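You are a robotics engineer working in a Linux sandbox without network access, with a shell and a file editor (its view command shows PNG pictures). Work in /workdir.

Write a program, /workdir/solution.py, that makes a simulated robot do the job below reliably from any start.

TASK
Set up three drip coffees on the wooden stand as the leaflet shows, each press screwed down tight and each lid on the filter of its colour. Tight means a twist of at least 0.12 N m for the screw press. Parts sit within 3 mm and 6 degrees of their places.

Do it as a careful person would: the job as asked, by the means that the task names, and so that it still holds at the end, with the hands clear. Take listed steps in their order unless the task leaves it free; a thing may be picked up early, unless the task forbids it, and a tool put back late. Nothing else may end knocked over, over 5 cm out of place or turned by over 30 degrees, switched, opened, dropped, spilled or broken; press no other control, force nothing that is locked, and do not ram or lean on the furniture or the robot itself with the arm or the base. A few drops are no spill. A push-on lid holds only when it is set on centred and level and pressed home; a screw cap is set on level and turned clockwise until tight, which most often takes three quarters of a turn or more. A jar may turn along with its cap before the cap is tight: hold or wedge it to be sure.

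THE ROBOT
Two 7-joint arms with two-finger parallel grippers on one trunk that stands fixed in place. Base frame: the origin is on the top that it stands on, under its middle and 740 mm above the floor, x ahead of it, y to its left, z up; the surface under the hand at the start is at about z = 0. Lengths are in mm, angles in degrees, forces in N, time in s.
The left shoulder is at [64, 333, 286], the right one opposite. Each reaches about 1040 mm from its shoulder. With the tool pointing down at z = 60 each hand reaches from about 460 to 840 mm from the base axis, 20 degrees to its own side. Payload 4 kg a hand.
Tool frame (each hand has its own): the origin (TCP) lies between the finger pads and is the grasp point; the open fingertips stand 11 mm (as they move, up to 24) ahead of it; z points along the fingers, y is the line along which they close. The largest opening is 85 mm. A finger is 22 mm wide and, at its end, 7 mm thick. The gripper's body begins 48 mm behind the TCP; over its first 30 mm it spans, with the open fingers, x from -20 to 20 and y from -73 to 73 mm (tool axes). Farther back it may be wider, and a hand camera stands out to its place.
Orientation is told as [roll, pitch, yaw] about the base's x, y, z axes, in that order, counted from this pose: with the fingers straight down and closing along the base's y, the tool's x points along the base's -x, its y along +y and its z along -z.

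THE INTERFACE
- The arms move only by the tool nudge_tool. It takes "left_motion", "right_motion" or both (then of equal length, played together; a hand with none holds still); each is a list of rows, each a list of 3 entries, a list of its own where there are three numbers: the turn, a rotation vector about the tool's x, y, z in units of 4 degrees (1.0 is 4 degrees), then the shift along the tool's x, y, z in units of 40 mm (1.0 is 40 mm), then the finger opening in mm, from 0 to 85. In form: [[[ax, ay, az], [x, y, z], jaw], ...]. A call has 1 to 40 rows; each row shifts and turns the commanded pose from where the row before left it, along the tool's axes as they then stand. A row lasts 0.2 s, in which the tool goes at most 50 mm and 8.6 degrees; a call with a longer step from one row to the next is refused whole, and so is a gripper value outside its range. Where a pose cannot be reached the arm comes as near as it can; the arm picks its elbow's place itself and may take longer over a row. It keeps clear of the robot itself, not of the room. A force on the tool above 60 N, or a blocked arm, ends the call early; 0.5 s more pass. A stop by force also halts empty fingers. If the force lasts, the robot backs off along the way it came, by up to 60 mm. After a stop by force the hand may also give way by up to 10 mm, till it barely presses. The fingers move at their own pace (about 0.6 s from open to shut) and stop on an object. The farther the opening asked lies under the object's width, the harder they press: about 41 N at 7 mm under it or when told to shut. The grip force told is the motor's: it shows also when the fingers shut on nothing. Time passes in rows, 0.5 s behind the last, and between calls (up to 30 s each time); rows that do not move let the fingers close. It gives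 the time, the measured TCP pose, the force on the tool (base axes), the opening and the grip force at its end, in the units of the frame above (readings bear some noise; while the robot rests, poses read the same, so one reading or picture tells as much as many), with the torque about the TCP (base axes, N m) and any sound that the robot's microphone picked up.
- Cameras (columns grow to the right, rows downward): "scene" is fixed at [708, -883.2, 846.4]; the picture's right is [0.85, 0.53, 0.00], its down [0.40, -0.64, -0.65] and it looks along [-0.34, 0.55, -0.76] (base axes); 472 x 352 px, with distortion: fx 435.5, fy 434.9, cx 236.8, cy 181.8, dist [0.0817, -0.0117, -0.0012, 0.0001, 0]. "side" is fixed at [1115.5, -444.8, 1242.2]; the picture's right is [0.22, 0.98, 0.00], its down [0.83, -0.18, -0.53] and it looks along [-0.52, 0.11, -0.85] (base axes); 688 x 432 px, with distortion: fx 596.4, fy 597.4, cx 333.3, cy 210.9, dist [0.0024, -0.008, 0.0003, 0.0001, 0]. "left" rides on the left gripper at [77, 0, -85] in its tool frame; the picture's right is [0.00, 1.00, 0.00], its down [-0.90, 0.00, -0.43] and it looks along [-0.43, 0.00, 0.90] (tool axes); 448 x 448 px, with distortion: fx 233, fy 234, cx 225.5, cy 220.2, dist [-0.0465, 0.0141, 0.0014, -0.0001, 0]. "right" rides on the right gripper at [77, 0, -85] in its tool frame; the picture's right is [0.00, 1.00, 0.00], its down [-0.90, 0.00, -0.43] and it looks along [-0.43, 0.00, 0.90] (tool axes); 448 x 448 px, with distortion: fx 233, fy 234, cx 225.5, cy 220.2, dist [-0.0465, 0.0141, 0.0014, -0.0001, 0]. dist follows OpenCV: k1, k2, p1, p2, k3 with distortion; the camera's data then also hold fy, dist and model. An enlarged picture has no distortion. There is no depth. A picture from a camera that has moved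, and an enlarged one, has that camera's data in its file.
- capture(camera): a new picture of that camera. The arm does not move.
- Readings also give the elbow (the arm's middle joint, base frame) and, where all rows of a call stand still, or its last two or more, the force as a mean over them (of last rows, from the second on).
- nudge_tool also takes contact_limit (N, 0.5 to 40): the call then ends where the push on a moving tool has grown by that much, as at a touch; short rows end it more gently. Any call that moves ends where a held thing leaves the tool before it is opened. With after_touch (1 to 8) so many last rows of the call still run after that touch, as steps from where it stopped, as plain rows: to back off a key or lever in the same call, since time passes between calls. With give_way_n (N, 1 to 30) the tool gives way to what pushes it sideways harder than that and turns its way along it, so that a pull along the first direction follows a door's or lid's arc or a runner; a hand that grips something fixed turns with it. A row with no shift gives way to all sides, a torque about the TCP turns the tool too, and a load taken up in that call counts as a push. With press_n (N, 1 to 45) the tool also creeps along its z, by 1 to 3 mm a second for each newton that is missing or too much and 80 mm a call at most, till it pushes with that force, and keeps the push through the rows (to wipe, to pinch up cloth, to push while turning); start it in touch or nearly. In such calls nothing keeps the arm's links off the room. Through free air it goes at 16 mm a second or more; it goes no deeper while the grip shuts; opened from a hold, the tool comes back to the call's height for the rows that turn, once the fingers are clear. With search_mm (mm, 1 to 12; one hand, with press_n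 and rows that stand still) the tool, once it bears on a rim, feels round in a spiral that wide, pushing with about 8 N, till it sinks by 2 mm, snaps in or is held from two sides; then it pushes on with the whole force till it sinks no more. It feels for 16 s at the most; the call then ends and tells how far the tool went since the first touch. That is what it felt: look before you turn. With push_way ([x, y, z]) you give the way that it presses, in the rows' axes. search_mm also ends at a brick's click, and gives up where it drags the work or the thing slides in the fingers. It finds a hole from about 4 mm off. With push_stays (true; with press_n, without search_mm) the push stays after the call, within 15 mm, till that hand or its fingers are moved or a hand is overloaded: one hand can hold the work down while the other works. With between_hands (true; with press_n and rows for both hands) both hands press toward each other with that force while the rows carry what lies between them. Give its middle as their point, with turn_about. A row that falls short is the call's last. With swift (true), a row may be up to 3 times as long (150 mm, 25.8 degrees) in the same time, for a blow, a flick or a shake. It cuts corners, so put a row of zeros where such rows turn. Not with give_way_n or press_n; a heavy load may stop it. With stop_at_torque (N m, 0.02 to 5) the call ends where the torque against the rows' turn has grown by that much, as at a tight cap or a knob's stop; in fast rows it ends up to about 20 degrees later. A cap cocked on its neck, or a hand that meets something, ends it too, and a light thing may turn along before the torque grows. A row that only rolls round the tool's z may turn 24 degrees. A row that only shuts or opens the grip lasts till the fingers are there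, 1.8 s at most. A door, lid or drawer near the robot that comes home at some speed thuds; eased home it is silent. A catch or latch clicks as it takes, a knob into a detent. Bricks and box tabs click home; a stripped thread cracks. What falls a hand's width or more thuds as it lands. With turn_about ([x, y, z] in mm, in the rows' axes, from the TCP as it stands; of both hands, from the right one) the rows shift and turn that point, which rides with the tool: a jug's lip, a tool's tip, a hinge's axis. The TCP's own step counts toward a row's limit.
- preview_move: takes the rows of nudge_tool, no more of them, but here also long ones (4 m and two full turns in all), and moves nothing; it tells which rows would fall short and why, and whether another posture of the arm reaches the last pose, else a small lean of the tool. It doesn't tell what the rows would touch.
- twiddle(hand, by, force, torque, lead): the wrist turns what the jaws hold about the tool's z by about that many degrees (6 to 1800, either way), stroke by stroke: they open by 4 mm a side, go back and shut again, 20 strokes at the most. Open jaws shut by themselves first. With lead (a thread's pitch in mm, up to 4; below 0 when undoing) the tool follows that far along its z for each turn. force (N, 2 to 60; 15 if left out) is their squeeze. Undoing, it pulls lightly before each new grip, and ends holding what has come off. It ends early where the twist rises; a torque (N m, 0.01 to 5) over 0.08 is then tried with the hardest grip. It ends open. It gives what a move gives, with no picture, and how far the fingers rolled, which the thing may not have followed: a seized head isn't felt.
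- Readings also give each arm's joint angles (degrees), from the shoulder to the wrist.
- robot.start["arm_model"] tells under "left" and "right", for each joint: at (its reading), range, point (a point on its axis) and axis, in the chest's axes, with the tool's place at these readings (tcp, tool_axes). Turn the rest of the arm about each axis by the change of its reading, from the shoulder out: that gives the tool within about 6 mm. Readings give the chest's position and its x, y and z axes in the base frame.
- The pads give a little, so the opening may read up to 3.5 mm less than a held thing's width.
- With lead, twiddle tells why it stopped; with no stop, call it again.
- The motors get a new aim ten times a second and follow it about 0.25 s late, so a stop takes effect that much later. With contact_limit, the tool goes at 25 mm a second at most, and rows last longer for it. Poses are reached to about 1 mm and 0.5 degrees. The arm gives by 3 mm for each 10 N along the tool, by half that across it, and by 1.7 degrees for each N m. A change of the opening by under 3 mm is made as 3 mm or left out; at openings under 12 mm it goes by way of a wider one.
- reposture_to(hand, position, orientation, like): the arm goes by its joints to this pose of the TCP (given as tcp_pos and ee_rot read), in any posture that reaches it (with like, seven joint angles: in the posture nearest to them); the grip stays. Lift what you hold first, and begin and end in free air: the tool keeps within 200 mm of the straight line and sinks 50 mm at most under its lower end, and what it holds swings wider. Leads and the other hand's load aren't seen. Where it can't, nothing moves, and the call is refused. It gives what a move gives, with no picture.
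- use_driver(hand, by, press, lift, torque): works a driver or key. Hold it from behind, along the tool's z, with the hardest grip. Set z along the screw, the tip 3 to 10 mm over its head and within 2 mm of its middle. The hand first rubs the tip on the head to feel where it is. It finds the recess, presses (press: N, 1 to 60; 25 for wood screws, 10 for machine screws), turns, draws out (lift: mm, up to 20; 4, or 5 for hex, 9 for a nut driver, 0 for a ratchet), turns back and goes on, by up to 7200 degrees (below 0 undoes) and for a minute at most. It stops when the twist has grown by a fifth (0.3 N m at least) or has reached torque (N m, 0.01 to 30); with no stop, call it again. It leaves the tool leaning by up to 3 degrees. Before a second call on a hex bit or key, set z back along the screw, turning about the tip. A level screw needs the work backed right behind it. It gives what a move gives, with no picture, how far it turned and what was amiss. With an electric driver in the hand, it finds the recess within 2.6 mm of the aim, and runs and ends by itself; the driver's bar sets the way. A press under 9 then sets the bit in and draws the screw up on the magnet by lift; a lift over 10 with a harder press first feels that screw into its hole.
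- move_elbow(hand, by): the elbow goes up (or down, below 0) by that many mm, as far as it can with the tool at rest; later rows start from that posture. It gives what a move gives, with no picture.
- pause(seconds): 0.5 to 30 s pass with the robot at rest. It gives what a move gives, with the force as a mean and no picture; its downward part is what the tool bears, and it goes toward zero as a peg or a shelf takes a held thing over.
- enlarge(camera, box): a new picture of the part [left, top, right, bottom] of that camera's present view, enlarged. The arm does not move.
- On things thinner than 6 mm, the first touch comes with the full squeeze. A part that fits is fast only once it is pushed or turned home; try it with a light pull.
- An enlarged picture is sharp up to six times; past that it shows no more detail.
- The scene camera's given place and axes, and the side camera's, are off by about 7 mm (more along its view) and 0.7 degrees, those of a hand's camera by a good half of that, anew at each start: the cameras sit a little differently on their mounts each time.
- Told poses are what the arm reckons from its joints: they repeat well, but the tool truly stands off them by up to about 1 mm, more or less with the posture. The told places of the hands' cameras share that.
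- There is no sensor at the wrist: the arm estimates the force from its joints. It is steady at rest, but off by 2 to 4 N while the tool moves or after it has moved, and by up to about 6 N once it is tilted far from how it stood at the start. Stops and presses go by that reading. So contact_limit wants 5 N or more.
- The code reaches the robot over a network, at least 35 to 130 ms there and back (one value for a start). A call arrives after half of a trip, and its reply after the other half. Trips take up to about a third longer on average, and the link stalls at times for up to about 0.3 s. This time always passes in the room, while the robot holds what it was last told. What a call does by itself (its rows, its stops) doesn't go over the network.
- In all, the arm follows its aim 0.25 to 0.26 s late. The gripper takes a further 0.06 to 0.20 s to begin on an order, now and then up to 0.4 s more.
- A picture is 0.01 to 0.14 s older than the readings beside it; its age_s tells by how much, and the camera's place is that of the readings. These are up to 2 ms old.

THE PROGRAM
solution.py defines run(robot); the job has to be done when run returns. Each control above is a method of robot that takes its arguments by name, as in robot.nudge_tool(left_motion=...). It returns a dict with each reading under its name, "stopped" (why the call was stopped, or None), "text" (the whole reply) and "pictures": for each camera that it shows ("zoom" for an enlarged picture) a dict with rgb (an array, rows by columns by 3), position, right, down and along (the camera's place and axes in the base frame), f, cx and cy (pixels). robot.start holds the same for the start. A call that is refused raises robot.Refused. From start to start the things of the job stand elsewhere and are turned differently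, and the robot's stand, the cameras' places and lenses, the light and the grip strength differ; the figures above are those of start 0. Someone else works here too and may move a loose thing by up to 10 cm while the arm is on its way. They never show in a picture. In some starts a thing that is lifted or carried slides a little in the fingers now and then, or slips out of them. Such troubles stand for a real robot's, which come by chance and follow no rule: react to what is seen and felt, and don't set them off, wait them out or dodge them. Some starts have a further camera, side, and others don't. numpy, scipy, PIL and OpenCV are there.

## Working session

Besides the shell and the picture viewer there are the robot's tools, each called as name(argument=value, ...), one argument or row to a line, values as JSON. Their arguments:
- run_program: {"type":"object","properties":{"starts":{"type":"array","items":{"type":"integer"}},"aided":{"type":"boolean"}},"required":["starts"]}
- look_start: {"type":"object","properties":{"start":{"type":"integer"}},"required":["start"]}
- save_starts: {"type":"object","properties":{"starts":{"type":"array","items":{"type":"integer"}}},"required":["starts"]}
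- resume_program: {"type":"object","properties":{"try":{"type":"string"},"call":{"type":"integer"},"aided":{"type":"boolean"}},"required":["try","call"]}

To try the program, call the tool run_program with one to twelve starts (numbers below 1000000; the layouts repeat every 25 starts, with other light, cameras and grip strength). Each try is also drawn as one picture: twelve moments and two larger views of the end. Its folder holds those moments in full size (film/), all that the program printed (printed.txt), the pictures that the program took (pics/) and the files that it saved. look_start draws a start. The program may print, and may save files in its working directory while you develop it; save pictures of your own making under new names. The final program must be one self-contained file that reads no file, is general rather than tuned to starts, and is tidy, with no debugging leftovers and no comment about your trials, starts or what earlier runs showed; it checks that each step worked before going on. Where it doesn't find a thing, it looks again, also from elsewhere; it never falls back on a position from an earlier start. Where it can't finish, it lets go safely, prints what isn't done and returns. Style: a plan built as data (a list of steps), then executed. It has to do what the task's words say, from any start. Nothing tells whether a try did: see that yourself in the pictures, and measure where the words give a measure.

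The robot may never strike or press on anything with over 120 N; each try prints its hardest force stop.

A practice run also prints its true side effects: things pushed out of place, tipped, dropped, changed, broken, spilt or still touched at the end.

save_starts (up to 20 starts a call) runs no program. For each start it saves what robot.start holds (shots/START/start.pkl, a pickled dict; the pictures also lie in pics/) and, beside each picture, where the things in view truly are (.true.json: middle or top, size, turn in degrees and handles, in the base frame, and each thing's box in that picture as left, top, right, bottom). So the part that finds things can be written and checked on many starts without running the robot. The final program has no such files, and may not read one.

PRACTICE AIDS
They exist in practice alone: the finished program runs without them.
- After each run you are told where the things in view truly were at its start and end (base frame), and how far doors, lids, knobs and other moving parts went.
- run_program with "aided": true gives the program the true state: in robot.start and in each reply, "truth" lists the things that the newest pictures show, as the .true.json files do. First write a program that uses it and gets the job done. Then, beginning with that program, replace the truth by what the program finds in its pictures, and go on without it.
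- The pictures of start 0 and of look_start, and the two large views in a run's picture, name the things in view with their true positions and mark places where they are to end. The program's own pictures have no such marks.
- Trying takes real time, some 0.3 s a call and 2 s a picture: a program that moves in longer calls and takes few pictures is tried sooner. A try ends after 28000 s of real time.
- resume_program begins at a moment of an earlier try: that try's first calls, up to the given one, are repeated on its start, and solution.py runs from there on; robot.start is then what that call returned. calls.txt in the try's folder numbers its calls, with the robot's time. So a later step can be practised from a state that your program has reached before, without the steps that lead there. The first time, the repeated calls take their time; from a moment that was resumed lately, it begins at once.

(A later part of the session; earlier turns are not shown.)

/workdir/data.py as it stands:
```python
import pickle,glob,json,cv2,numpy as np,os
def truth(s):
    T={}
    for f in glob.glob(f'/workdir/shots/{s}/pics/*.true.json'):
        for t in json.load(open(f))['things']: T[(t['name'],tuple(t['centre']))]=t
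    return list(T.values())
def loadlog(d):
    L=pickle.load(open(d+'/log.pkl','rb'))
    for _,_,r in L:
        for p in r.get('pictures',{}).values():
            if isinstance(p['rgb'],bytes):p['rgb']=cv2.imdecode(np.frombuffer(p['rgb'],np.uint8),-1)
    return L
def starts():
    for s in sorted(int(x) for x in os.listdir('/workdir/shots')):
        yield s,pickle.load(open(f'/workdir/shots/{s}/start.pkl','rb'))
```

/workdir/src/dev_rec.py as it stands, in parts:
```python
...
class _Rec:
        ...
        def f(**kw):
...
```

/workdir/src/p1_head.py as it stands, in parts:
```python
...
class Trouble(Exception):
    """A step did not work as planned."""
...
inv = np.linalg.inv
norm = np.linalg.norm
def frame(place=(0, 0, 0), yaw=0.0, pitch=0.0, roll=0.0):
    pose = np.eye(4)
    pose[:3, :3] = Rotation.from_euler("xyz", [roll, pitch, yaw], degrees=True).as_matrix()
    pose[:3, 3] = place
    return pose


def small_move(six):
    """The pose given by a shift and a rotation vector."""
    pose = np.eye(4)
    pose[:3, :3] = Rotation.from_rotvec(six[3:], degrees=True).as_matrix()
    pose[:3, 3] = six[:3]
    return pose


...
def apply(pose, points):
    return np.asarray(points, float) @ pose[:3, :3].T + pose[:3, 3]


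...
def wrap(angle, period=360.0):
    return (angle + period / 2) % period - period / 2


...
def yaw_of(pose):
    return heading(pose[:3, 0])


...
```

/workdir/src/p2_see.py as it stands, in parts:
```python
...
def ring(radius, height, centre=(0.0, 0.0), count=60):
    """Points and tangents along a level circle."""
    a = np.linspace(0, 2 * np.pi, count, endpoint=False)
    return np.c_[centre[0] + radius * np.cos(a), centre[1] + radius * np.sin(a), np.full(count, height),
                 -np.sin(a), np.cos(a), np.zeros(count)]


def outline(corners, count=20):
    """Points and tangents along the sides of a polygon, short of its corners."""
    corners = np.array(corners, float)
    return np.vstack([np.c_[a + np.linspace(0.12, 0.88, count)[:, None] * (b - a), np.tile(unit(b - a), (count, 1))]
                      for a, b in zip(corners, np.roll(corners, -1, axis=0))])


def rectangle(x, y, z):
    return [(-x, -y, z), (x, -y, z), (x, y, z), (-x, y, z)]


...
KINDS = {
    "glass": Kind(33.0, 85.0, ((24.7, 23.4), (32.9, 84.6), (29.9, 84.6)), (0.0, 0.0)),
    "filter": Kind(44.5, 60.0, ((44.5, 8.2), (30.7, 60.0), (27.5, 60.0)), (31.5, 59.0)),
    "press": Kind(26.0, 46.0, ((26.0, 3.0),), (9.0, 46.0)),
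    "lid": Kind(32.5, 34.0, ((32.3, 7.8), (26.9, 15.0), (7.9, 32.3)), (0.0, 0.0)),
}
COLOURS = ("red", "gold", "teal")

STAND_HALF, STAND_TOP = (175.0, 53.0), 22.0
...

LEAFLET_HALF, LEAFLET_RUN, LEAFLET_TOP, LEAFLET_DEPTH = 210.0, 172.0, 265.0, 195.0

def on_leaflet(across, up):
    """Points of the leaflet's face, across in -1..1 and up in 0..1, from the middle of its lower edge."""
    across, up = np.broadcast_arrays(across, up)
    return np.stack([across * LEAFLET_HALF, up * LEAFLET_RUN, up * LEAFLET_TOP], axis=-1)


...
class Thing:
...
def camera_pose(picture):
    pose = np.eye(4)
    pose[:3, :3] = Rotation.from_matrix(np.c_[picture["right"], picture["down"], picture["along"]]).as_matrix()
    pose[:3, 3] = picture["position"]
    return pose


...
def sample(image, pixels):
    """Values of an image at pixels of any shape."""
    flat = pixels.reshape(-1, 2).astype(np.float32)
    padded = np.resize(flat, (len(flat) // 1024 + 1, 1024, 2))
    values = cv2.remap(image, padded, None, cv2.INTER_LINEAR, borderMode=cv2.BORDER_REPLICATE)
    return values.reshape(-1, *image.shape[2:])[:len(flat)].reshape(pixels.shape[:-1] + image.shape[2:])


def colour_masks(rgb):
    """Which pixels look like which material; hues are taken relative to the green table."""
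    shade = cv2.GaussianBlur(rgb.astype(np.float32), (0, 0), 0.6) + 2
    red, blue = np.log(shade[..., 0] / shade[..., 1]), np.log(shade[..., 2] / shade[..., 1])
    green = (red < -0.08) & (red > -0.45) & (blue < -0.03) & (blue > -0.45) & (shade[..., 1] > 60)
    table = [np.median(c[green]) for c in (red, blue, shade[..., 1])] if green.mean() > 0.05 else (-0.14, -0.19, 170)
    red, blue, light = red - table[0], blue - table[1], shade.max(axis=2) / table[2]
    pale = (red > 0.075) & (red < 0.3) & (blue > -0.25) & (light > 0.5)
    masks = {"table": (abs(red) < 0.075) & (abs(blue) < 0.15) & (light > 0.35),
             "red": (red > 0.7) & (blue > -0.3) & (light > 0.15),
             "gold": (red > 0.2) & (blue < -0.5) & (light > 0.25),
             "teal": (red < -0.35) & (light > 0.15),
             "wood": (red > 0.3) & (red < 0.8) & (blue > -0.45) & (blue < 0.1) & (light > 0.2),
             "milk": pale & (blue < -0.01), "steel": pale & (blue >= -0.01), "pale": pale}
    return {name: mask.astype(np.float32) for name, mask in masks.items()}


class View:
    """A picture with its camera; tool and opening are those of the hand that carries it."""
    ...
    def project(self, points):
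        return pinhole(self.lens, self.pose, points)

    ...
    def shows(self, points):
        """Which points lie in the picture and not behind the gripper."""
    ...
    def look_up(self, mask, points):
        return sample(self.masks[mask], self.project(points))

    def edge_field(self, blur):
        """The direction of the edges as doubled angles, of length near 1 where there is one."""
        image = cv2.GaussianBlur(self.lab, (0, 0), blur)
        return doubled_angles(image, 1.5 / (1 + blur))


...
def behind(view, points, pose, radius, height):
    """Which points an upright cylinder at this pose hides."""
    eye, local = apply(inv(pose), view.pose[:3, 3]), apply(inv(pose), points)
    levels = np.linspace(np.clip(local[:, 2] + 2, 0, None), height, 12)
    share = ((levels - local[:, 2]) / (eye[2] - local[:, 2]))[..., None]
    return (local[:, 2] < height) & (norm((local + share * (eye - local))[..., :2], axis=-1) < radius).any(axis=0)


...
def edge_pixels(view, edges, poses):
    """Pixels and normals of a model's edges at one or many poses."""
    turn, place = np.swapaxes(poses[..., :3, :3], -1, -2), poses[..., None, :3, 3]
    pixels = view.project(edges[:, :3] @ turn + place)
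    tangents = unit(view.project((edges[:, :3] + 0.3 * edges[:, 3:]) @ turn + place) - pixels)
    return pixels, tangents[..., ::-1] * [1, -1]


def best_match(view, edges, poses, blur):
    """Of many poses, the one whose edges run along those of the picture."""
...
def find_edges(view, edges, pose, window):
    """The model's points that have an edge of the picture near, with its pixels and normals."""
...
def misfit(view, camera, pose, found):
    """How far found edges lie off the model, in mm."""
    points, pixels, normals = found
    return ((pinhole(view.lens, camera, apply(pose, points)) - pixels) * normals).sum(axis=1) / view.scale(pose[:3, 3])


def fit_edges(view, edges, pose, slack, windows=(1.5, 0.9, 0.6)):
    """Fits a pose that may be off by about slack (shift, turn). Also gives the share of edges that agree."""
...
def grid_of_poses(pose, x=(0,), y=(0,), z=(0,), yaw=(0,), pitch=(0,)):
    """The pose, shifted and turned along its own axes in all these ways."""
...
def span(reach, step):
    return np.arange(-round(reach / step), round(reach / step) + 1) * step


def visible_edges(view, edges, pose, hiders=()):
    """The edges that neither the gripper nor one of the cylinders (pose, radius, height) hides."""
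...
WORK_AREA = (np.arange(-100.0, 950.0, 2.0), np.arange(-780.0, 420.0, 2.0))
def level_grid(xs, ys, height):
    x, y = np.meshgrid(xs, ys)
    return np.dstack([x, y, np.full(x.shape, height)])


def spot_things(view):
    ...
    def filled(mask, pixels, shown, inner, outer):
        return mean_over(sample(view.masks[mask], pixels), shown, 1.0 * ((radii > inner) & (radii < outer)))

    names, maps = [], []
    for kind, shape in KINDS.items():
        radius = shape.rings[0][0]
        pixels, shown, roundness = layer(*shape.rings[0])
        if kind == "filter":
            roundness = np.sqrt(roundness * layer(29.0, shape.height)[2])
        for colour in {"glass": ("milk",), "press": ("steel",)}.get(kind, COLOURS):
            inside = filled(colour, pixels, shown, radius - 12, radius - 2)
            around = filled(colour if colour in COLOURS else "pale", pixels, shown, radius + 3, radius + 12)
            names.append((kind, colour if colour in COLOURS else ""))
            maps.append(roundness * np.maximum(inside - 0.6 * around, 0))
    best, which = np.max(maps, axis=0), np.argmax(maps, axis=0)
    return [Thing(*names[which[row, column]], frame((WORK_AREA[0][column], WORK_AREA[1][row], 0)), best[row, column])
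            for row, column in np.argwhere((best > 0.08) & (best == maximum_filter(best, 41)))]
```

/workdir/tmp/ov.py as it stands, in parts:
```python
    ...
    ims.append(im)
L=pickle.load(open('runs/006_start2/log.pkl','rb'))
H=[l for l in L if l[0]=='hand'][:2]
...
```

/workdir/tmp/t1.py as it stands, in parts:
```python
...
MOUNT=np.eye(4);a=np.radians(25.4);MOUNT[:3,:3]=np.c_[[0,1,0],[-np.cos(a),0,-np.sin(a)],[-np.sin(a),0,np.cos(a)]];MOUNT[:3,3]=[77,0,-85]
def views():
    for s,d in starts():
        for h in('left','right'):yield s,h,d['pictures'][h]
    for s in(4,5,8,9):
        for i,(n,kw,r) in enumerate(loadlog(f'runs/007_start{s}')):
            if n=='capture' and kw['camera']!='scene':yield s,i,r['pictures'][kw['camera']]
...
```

```bash
cd /workdir; cat > tmp/t3.py <<'E'
import sys;sys.path.insert(0,'.');sys.path.insert(0,'tmp')
from t1 import *
rs=np.arange(100,200,2);zs=np.arange(200,290,2);S=np.zeros((len(rs),len(zs)))
def allv():
    for s,h,p in views():yield s,View(p,tool=camera_pose(p)@inv(MOUNT),opening=85)
    for s,d in starts():
        for c in('scene','side'):yield s,View(d['pictures'][c])
for s,v in allv():
    F=v.edge_field(.8)
    t=[t for t in truth(s) if t['name']=='leaflet'][0];P=frame(t['centre'][:2]+[0],t['yaw'])
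    E=np.c_[np.linspace(-200,200,30),np.full(30,-96),np.zeros(30),np.tile([1,0,0],(30,1))]
    Ps=grid_of_poses(P,y=rs,z=zs);u,n=edge_pixels(v,E,Ps);f=sample(F,u)
    vis=v.shows(E[None,:,:3]@np.swapaxes(Ps[:,:3,:3],1,2)+Ps[:,None,:3,3])
    S+=((f[...,0]*(n[...,0]**2-n[...,1]**2)+f[...,1]*2*n[...,0]*n[...,1])*vis).sum(1).reshape(S.shape)
for i,j in sorted(np.argwhere(S==maximum_filter(S,5)),key=lambda k:-S[tuple(k)])[:5]:print(rs[i],zs[j],round(S[i,j]))
E
python3 tmp/t3.py
```

```text
152 266 652
176 250 525
186 244 490
126 288 438
158 230 391
```

```bash
cd /workdir; python3 - <<'E'
s=open('src/p2_see.py').read()
s=s.replace("210.0, 172.0, 265.0, 195.0","210.0, 152.0, 265.0, 195.0")
s=s.replace('''             "milk": pale & (blue < -0.01), "steel": pale & (blue >= -0.01), "pale": pale}
''','''             "black": (abs(red - 0.16) < 0.2) & (blue > -0.12) & (light < 0.6),
             "pale": (red > 0.075) & (red < 0.3) & (blue > -0.25) & (light > 0.5)}
    masks["print"] = masks["red"] | masks["gold"] | masks["teal"] | masks["wood"]
''').replace('''    pale = (red > 0.075) & (red < 0.3) & (blue > -0.25) & (light > 0.5)
''','')
s=s.replace('''        for colour in {"glass": ("milk",), "press": ("steel",)}.get(kind, COLOURS):
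            inside = filled(colour, pixels, shown, radius - 12, radius - 2)
            around = filled(colour if colour in COLOURS else "pale", pixels, shown, radius + 3, radius + 12)
            names.append((kind, colour if colour in COLOURS else ""))
''','''        for colour in ("",) if kind in PALE_KINDS else COLOURS:
            inside = filled(colour or "pale", pixels, shown, radius - 12, radius - 2)
            around = filled(colour or "pale", pixels, shown, radius + 3, radius + 12)
            names.append((kind, colour))
''')
s=s.replace('COLOURS = ("red", "gold", "teal")','PALE_KINDS, COLOURS = ("glass", "press"), ("red", "gold", "teal")\nTAB_EDGES = outline(rectangle(11.0, 3.4, 45.2))\nEAR_RADIUS, EAR_HEIGHT = 37.5, 47.5')
s=s.replace("(best > 0.08)","(best > 0.15)")
s+='''def find_layout(views, probes):
    """The pose on the table at which probes (mask, weight, level points) agree best with the views, and how well."""
    xs, ys = (axis[::2] for axis in WORK_AREA)
    layers = []
    for mask, weight, points in probes:
        grid = level_grid(xs, ys, points[0][2])
        shown = [view.shows(grid) for view in views]
        votes = sum(seen * (2 * view.look_up(mask, grid) - 1) for view, seen in zip(views, shown))
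        layers.append((weight * votes / (sum(shown) + 0.3)).astype(np.float32))
    best = (-np.inf, None)
    for yaw in range(0, 360, 3):
        score = 0
        for layer, (_, _, points) in zip(layers, probes):
            kernel = np.zeros((141, 141), np.float32)
            cells = np.round(apply(frame(yaw=yaw), points)[:, :2] / 4).astype(int) + 70
            np.add.at(kernel, (cells[:, 1], cells[:, 0]), 1 / len(points))
            score = score + cv2.filter2D(layer, -1, kernel, borderType=cv2.BORDER_CONSTANT)
        row, column = np.unravel_index(score.argmax(), score.shape)
        if score[row, column] > best[0]:
            best = (score[row, column], frame((xs[column], ys[row], 0), yaw))
    return best[1], best[0] / sum(abs(weight) for _, weight, _ in probes)


def find_stand(views):
    x, y = STAND_HALF
    pose, agreement = find_layout(views, [("wood", 1, outline(rectangle(x - 8, y - 8, STAND_TOP))[:, :3]),
                                          ("wood", -1, outline(rectangle(x + 18, y + 18, STAND_TOP / 2))[:, :3])])
    return pose if agreement > 0.62 else None


def find_leaflet(views):
    def row(left, right, up):
        return on_leaflet(np.linspace(left, right, 30), up)

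    pose, agreement = find_layout(views, [
        ("print", 1, row(0.3, 0.91, 0.17)), ("print", 1, row(0.3, 0.91, 0.245)), ("print", 1, row(-0.33, 0.15, 0.14)),
        ("pale", 1, row(-0.95, 0.95, 0.04)), ("pale", 1, row(0.3, 0.95, 0.33)), ("pale", 1, row(-0.95, -0.4, 0.5)),
        ("table", 1, row(-1, 1, 0) - [0, 14, 0])])
    return pose if agreement > 0.55 else None


def read_colour_order(views, leaflet):
    """The colours from left to right in the leaflet's picture from above."""
    votes = np.zeros((3, 3))
    for place, across in enumerate((0.39, 0.605, 0.825)):
        points = apply(leaflet, on_leaflet(across + span(0.06, 0.01), 0.207 + span(0.04, 0.01)[:, None]))
        for view in views:
            votes[place] += [np.mean(view.shows(points) * view.look_up(colour, points)) for colour in COLOURS]
    order = [COLOURS[k] for k in votes.argmax(axis=1)]
    return order if len(set(order)) == 3 and votes.max(axis=1).min() > 0.3 else None


# ------------------------------------------------------------------ measuring things

STANDING = np.array([20.0, 20.0, 4.0, 1.5, 1.5, 0.01])
RESTING = np.array([20.0, 20.0, 0.5, 0.3, 0.3, 0.01])
HELD = np.array([20.0, 3.0, 20.0, 1.5, 10.0, 0.01])


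def locate(view, kind, poses, slack, hiders=()):
    """Searches the poses for a part and fits it. Gives its pose and the share of its edges that agree."""
    shape, middle = KINDS[kind], poses[len(poses) // 2]
    edges = visible_edges(view, shape.edges, middle, [*hiders, (middle, *shape.core)])
    if len(edges) < 0.25 * len(shape.edges):
        return middle, 0.0
    pose = best_match(view, edges[::len(shape.rings) // 2 + 1], poses, 0.5)
    return fit_edges(view, visible_edges(view, shape.edges, pose, [*hiders, (pose, *shape.core)]), pose, slack)


def has_holes(view, pose, height):
    """Whether a disc is perforated, as a press is and milk is not."""
    grid = level_grid(span(25, 0.2), span(25, 0.2), height)
    light = sample(view.lab, view.project(apply(pose, grid)))[..., 0]
    dark = cv2.morphologyEx(light, cv2.MORPH_BLACKHAT, cv2.getStructuringElement(cv2.MORPH_ELLIPSE, (15, 15))) > 22
    sizes = cv2.connectedComponentsWithStats((dark & (norm(grid[..., :2], axis=2) < 24.5)).astype(np.uint8))[2][1:]
    return np.sum((sizes[:, 4] > 8) & (sizes[:, 2:4].max(axis=1) < 16)) >= 10


def ear_turn(view, pose):
    """By how much a filter's black ears are turned from the pose's x axis."""
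    angles, dark, shown = np.arange(360), 0.0, 0.0
    for radius in EAR_RADIUS + span(3, 1.5):
        points = apply(pose, ring(radius, EAR_HEIGHT, count=360)[:, :3])
        seen = view.shows(points) & ~behind(view, points, pose, *KINDS["filter"].core)
        dark, shown = dark + seen * view.look_up("black", points), shown + seen
    profile = dark.reshape(2, 180).sum(axis=0) / np.maximum(shown.reshape(2, 180).sum(axis=0), 1)
    off = wrap(angles[:180, None] - angles[:180], 180)
    peak = (((abs(off) < 9) - 0.5 * ((abs(off) > 14) & (abs(off) < 24))) @ profile).argmax()
    weights = profile * (abs(off[:, peak]) < 18)
    if weights.sum() < 7:
        raise Trouble("the filter's ears do not show")
    return wrap(peak + weights @ off[:, peak] / weights.sum(), 180)


def with_turn(view, kind, pose):
    """The pose turned so that its x axis runs along a filter's ears or a press's tab."""
    if kind == "filter":
        return pose @ frame(yaw=ear_turn(view, pose))
    if kind == "press":
        return best_match(view, TAB_EDGES, grid_of_poses(pose, span(1, 0.5), span(1, 0.5), yaw=span(90, 2)), 0.3)
    return pose


def identify(view, spot):
    """The part that an enlarged picture shows at a spotted place, or None."""
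    kind, pose = spot.kind, spot.pose
    for _ in range(2):
        pose, agreement = locate(view, kind, grid_of_poses(pose, span(7, 1), span(7, 1), span(8, 4)), STANDING)
        height = KINDS[kind].rings[0][1]
        if kind not in PALE_KINDS or has_holes(view, pose, height) == (kind == "press"):
            break
        kind = PALE_KINDS[kind == "glass"]
        eye, middle = view.pose[:3, 3], apply(pose, [0, 0, height])
        place = eye + (middle - eye) * (eye[2] - KINDS[kind].rings[0][1]) / (eye[2] - middle[2])
        pose, agreement = frame(place * [1, 1, 0]), 0.0
    if agreement < 0.55:
        return None
    return Thing(kind, spot.colour, frame(pose[:3, 3] * [1, 1, 0], yaw_of(with_turn(view, kind, pose))), agreement)


def solve_mounting(sightings, place):
    """The camera's error on its mount, from (view, edges found) of one upright part; also the misfit left."""
    def misfits(values):
        correction, pose = small_move(values[:6]), frame((*values[6:], 0))
        return np.concatenate([misfit(view, view.told @ correction, pose, found) for view, found in sightings]
                              + [values[:6] / [8, 8, 8, 0.8, 0.8, 0.8]])

    fit = least_squares(misfits, np.r_[np.zeros(6), place], loss="soft_l1", f_scale=0.2)
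    return small_move(fit.x[:6]), np.percentile(abs(fit.fun), 75)


'''
open('src/p2_see.py','w').write(s)
E
cat > tmp/t4.py <<'E'
import sys;sys.path.insert(0,'.');sys.path.insert(0,'tmp')
from t1 import *
np.set_printoptions(precision=2,suppress=True)
for s in(4,5,8,9):
    V=[View(r['pictures'][kw['camera']],tool=camera_pose(r['pictures'][kw['camera']])@inv(MOUNT),opening=85) for n,kw,r in loadlog(f'runs/007_start{s}') if n=='capture' and kw['camera']!='scene']
    T={t['name']:t for t in truth(s)}
    for sub in([1],[1,2],[1,2,5]):
        W=[V[i] for i in sub];t0=time.time();P=find_stand(W);Q=find_leaflet(W);t=T['coffee stand'];l=T['leaflet'];Lp=frame(l['centre'][:2]+[0],l['yaw'])@frame((0,-96,0))
        print(s,sub,P is not None and(P[:2,3]-t['centre'][:2],round(wrap(yaw_of(P)-t['yaw'],180))),Q is not None and ((Q-Lp)[:2,3],round(wrap(yaw_of(Q)-l['yaw'])),read_colour_order(W,Q)),round(time.time()-t0,1))
L=pickle.load(open('runs/006_start2/log.pkl','rb'))
XY={'press':[409,-414,31],'lid':[552,-350,0],'glass':[439,-130,0],'filter':[359,57,-19]}
for k,(x,y,yaw) in XY.items():
    out=[];S=[]
    for l in L:
        if l[0]!=k:continue
        v=View(l[2],tool=camera_pose(l[2])@inv(MOUNT),opening=85)
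        t=identify(v,Thing(k,'',frame((x+2,y-2,0))))
        out.append(t and (t.kind[0],round(float(t.score),2),round(float(wrap(yaw_of(t.pose)-yaw,180)),1)))
        P,q=locate(v,k,grid_of_poses(frame((x,y,0)),span(7,1),span(7,1),span(8,4)),STANDING)
        S.append((v,find_edges(v,visible_edges(v,KINDS[k].edges,P,[(P,*KINDS[k].core)]),P,.6)))
    C,m=solve_mounting(S,(x,y));print(k,out);print('  ',C[:3,3],Rotation.from_matrix(C[:3,:3]).as_rotvec(degrees=True),m)
E
python3 tmp/t4.py
```

```text
4 [1] (array([-1., -6.]), 3) False 4.1
4 [1, 2] (array([ -1., -10.]), 0) (array([11.88, -0.12]), 0, None) 4.2
4 [1, 2, 5] (array([ 7., -6.]), 0) (array([-0.12, -4.12]), 0, ['red', 'gold', 'teal']) 4.6
5 [1] (array([-4.,  2.]), 1) (array([1., 9.]), 0, ['red', 'gold', 'teal']) 4.3
5 [1, 2] (array([-4.,  2.]), 1) (array([1., 9.]), 0, ['red', 'gold', 'teal']) 4.4
5 [1, 2, 5] (array([0., 6.]), 1) (array([-3., 13.]), 0, ['red', 'gold', 'teal']) 4.3
8 [1] (array([ 2., -1.]), 0) (array([4.47, 5.21]), -2, ['red', 'gold', 'teal']) 4.1
8 [1, 2] (array([ 2., -1.]), 0) (array([8.47, 1.21]), -2, ['red', 'gold', 'teal']) 4.2
8 [1, 2, 5] (array([2., 3.]), 0) (array([4.47, 9.21]), -2, ['red', 'gold', 'teal']) 4.3
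9 [1] (array([ 3., -5.]), -1) (array([ 6.88, -5.12]), 0, None) 4.3
9 [1, 2] (array([ 3., -5.]), -1) (array([2.88, 2.88]), 0, ['red', 'gold', 'teal']) 4.3
9 [1, 2, 5] (array([ 3., -1.]), -1) (array([ 2.88, -1.12]), 0, ['red', 'gold', 'teal']) 4.8
press [('p', 1.0, -1.0), ('p', 0.96, -1.0), ('p', 0.98, 1.0), ('p', 0.96, -1.0), ('p', 0.98, 1.0), ('p', 1.0, 1.0), ('p', 0.96, 1.0), ('p', 1.0, 1.0)]
   [ 2.66 -0.3   1.61] [ 0.27 -0.19  0.06] 0.17429099182589333
lid [('l', 0.8, -0.0), ('l', 0.88, 0.0), ('l', 0.87, -0.0), ('l', 0.82, 0.0), ('l', 0.87, 0.0), ('l', 0.9, -0.0), ('l', 0.91, 0.0), ('l', 0.87, -0.0)]
   [ 2.27 -0.1   2.6 ] [ 0.35 -0.01  0.08] 0.2514692230089727
glass [('g', 0.79, 0.0), ('g', 0.87, -0.0), ('g', 0.86, 0.0), ('g', 0.86, 0.0), ('g', 0.91, 0.0), ('g', 0.86, 0.0), ('g', 0.92, -0.0), ('g', 0.83, 0.0)]
   [ 2.49 -0.33  1.84] [ 0.31 -0.08 -0.13] 0.325835335746563
filter [('f', 0.97, -0.2), ('f', 0.96, 0.8), ('f', 0.98, 0.0), ('f', 0.99, 0.4), ('f', 0.96, 0.3), ('f', 0.97, 1.1), ('f', 0.95, 0.8), ('f', 0.96, 0.1)]
   [ 2.83  0.85 -6.87] [ 0.11 -0.3   0.05] 0.28373704742719064
```

```bash
cd /workdir; ls; ls src tmp runs; cat src/p1_head.py; cat src/p3_arm.py
```

```text
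base.py
data.py
exp.py
geo.py
mont.py
pics
runs
shots
solution.py
src
start0
tmp
runs:
002_start0
003_start2
004_start2
005_start2
006_start2
007_start4
007_start5
007_start8
007_start9

src:
dev_rec.py
p1_head.py
p2_see.py
p3_arm.py

tmp:
a.png
geo.pkl
ov.py
t1.py
t2.py
t3.py
t4.py
"""Sets up three drip coffees on the wooden stand, in the order of the leaflet.

The hand cameras find the parts by their round edges. Every part is looked at
before it is gripped, in the fingers, and again once it sits in its place.
Lengths are in mm, angles in degrees, poses are 4 x 4 matrices in the base frame.
"""
import itertools
from dataclasses import dataclass

import cv2
import numpy as np
from scipy.ndimage import maximum_filter
from scipy.optimize import least_squares
from scipy.spatial.transform import Rotation


class Trouble(Exception):
    """A step did not work as planned."""


# ------------------------------------------------------------------ poses

UP = np.array([0.0, 0.0, 1.0])
FINGERS_DOWN = np.diag([-1.0, 1.0, -1.0, 1.0])
inv = np.linalg.inv
norm = np.linalg.norm


def frame(place=(0, 0, 0), yaw=0.0, pitch=0.0, roll=0.0):
    pose = np.eye(4)
    pose[:3, :3] = Rotation.from_euler("xyz", [roll, pitch, yaw], degrees=True).as_matrix()
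    pose[:3, 3] = place
    return pose


def small_move(six):
    """The pose given by a shift and a rotation vector."""
    pose = np.eye(4)
    pose[:3, :3] = Rotation.from_rotvec(six[3:], degrees=True).as_matrix()
    pose[:3, 3] = six[:3]
    return pose


def shifted(pose, by):
    pose = pose.copy()
    pose[:3, 3] += by
    return pose


def apply(pose, points):
    return np.asarray(points, float) @ pose[:3, :3].T + pose[:3, 3]


def unit(vectors):
    return vectors / np.maximum(norm(vectors, axis=-1, keepdims=True), 1e-9)


def wrap(angle, period=360.0):
    return (angle + period / 2) % period - period / 2


def heading(vector):
    return np.degrees(np.arctan2(vector[1], vector[0]))


def yaw_of(pose):
    return heading(pose[:3, 0])


def tilt_of(pose):
    return np.degrees(np.arccos(min(1.0, pose[2, 2])))


def apart(a, b):
    """The level distance between two poses."""
    return norm(a[:2, 3] - b[:2, 3])


def turn_between(a, b):
    return Rotation.from_matrix(a[:3, :3].T @ b[:3, :3]).as_rotvec(degrees=True)


# ------------------------------------------------------------------ the arms

UPPER_ARM, FOREARM, WRIST = 421.0, 314.4, 309.5
SPAN = (265.0, 718.0)       # shoulder to wrist, short of the elbow's limits
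BEND = (14.0, 112.0)        # between forearm and tool
TWIST = 152.0               # of the last joint, either way
OPEN = 85.0
STILL = [[0, 0, 0], [0, 0, 0]]


def tip_ahead(opening):
    """How far the fingertips stand ahead of the TCP."""
    return np.interp(opening, [0, 20, 40, 60, 75, 85], [24.5, 24.0, 22.5, 19.0, 15.0, 11.0])


def chain(a, b, radius):
    """Balls (x, y, z, radius) along a line."""
    count = int(norm(np.subtract(b, a)) / radius) + 2
    return np.c_[np.linspace(a, b, count), np.full(count, radius)]


def moved_balls(pose, balls):
    return np.c_[apply(pose, balls[:, :3]), balls[:, 3]]


def hand_balls(opening):
    """Balls that fill the fingers, the gripper, its cameras and the wrist (tool frame)."""
    half, tip = opening / 2, tip_ahead(opening)
    finger = [(-7, half + 4, tip - 4, 4), (7, half + 4, tip - 4, 4), (0, half + 7, tip - 14, 8),
              (0, half + 7, tip - 26, 10), (0, half + 12, tip - 42, 14), (0, half / 2 + 32, -40, 16),
              (0, half / 5 + 48, -72, 18), (0, 20, -62, 20), (58, 28, -155, 24)]
    body = [(0, 0, -100, 42), (-46, 0, -108, 24), (80, 0, -100, 22)]
    return np.vstack([finger, np.multiply(finger, [1, -1, 1, 1]), body,
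                      chain([0, 0, -145], [0, 0, -WRIST], 48)])


MAST = np.vstack([[(0, 0, 25, 56), (-5, 0, 100, 50), (-110, 0, 900, 100)],
                  chain([0, 0, 130], [-150, 0, 800], 28)])


class Arm:
    """One arm: its readings, what it can reach, and its moves."""

    def __init__(self, robot, name, readings):
        self.robot, self.name, self.readings = robot, name, readings
        model = robot.start["arm_model"][name]
        self.shoulder = np.array([*model["point"][0][:2], readings["chest position"][2]])
        self.twist_sign = -np.sign(np.dot(model["axis"][6], np.array(model["tool_axes"])[:, 2]))
        self.jaw = OPEN

    def reading(self, what):
        return np.array(self.readings[f"{self.name}_{what}"], float)

    @property
    def pose(self):
        return frame(self.reading("tcp_pos"), *self.reading("ee_rot")[::-1]) @ FINGERS_DOWN

    def polar(self, pose):
        """Bearing and radius of the wrist, height of the TCP, twist, pitch and roll of a pose."""
        wrist = pose[:3, 3] - WRIST * pose[:3, 2] - self.shoulder
        roll, pitch, yaw = Rotation.from_matrix((pose @ FINGERS_DOWN)[:3, :3]).as_euler("xyz", degrees=True)
        bearing = heading(wrist)
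        return np.array([bearing, norm(wrist[:2]), pose[2, 3], wrap(yaw - bearing - 180), pitch, roll])

    def from_polar(self, bearing, radius, height, twist=0.0, pitch=0.0, roll=0.0):
        """The pose with these values, drawn in or pushed out as far as the arm needs."""
        pose = frame((0, 0, height), bearing + twist + 180, pitch, roll) @ FINGERS_DOWN
        rise = height - WRIST * pose[2, 2] - self.shoulder[2]
        radius = np.clip(radius, *np.sqrt(np.maximum(np.square(SPAN) - rise ** 2, 1.0)) + [0.01, -0.01])
        way = np.array([np.cos(np.radians(bearing)), np.sin(np.radians(bearing))])
        pose[:2, 3] = self.shoulder[:2] + radius * way + WRIST * pose[:2, 2]
        return pose

    def posture(self, pose):
        """Elbow, wrist and strain with the elbow up; a strain over 1 is out of reach."""
        wrist = pose[:3, 3] - WRIST * pose[:3, 2]
        span, way = norm(wrist - self.shoulder), unit(wrist - self.shoulder)
        along = np.clip((UPPER_ARM ** 2 - FOREARM ** 2 + span ** 2) / (2 * span), -UPPER_ARM, UPPER_ARM)
        elbow = self.shoulder + along * way + np.sqrt(UPPER_ARM ** 2 - along ** 2) * unit(UP - way * way[2])
        forearm = pose[:3, :3].T @ unit(wrist - elbow)
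        bend = np.degrees(np.arccos(np.clip(forearm[2], -1, 1)))
        strain = max(abs(2 * span - sum(SPAN)) / np.ptp(SPAN), abs(2 * bend - sum(BEND)) / np.ptp(BEND),
                     abs(heading(forearm)) / TWIST, abs(heading(way)) / 150)
        return elbow, wrist, strain

    def links(self, elbow, wrist):
        return np.vstack([chain(self.shoulder + 60 * UP, elbow, 52), chain(elbow, wrist, 50)])

    def balls(self):
        """The whole arm as it stands."""
        pose = self.pose
        return np.vstack([self.column(), self.links(self.reading("elbow"), self.posture(pose)[1]),
                          moved_balls(pose, hand_balls(self.jaw))])

    def column(self):
        return chain(self.shoulder * [1, 1, 0], self.shoulder, 50)

    def sweep(self, goal, height, pull=0.0):
        """Poses that rise to a height, swing round the shoulder and sink to the goal."""
        first, last = self.polar(self.pose), self.polar(goal)
        felt = self.twist_sign * self.reading("joint angles")[6]
        first[3] = felt + wrap(first[3] - felt)
        corners = [first, first.copy(), (first + last) / 2, last.copy(), last]
        for corner in corners[1:4]:
            corner[2] = height
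        corners[2][1] -= pull
        path = []
        for a, b in zip(corners, corners[1:]):
            arc = np.radians(b[0] - a[0]) * max(a[1], b[1])
            count = int(max(norm([arc, *(b - a)[1:3]]) / 30, norm((b - a)[3:]) / 7)) + 1
            if norm(b - a) > 1:
                path += [self.from_polar(*values) for values in np.linspace(a, b, count + 1)[1:]]
        return path[:-1] + [goal]

    def rows(self, path, step=45.0, turn=8.0):
        rows, here = [], self.pose
        for goal in path:
            shift, swing = goal[:3, 3] - here[:3, 3], turn_between(here, goal)
            count = int(max(norm(shift) / step, norm(swing) / turn)) + 1
            axes, each = here[:3, :3], Rotation.from_rotvec(swing / count, degrees=True).as_matrix()
            for _ in range(count):
                rows.append([list(swing / count / 4), list(axes.T @ shift / count / 40), self.jaw])
                axes = axes @ each
            here = goal
        return rows

    def call(self, control, **arguments):
        reply = getattr(self.robot, control)(**arguments)
        self.readings.update(reply)
        return reply

    def play(self, rows, **options):
        """Runs rows; returns why they stopped early, or None."""
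        for at in range(0, len(rows), 40):
            stopped = self.call("nudge_tool", **{f"{self.name}_motion": rows[at:at + 40]}, **options)["stopped"]
            if stopped:
                return stopped
        return None

    def can_follow(self, path):
        rows = self.rows(path[:-1:len(path) // 39 + 1] + path[-1:], step=1e4, turn=1e4)
        return "fall short" not in self.robot.preview_move(**{f"{self.name}_motion": rows})["text"]

    def move(self, *path, step=45.0):
        """Moves through free air."""
        stopped = self.play(self.rows(path, step) + [STILL + [self.jaw]])
        if stopped:
            raise Trouble(f"the {self.name} arm was stopped: {stopped}")

    def settle(self, goal, within=0.35):
        """Moves to a near pose and takes out what is left of the error."""
        for _ in range(3):
            self.move(goal, step=20.0)
            if norm(self.pose[:3, 3] - goal[:3, 3]) < within and norm(turn_between(self.pose, goal)) < 0.4:
                return
        if norm(self.pose[:3, 3] - goal[:3, 3]) > 2.5:
            raise Trouble(f"the {self.name} arm does not reach its aim")

    def feel(self, goal, limit, step=5.0):
        """Moves gently till the goal or a touch; says whether it touched."""
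        return bool(self.play(self.rows([goal], step), contact_limit=limit))

    def set_jaw(self, opening):
        self.jaw = float(opening)
        self.play([STILL + [self.jaw]])
        return float(self.reading("width"))
```

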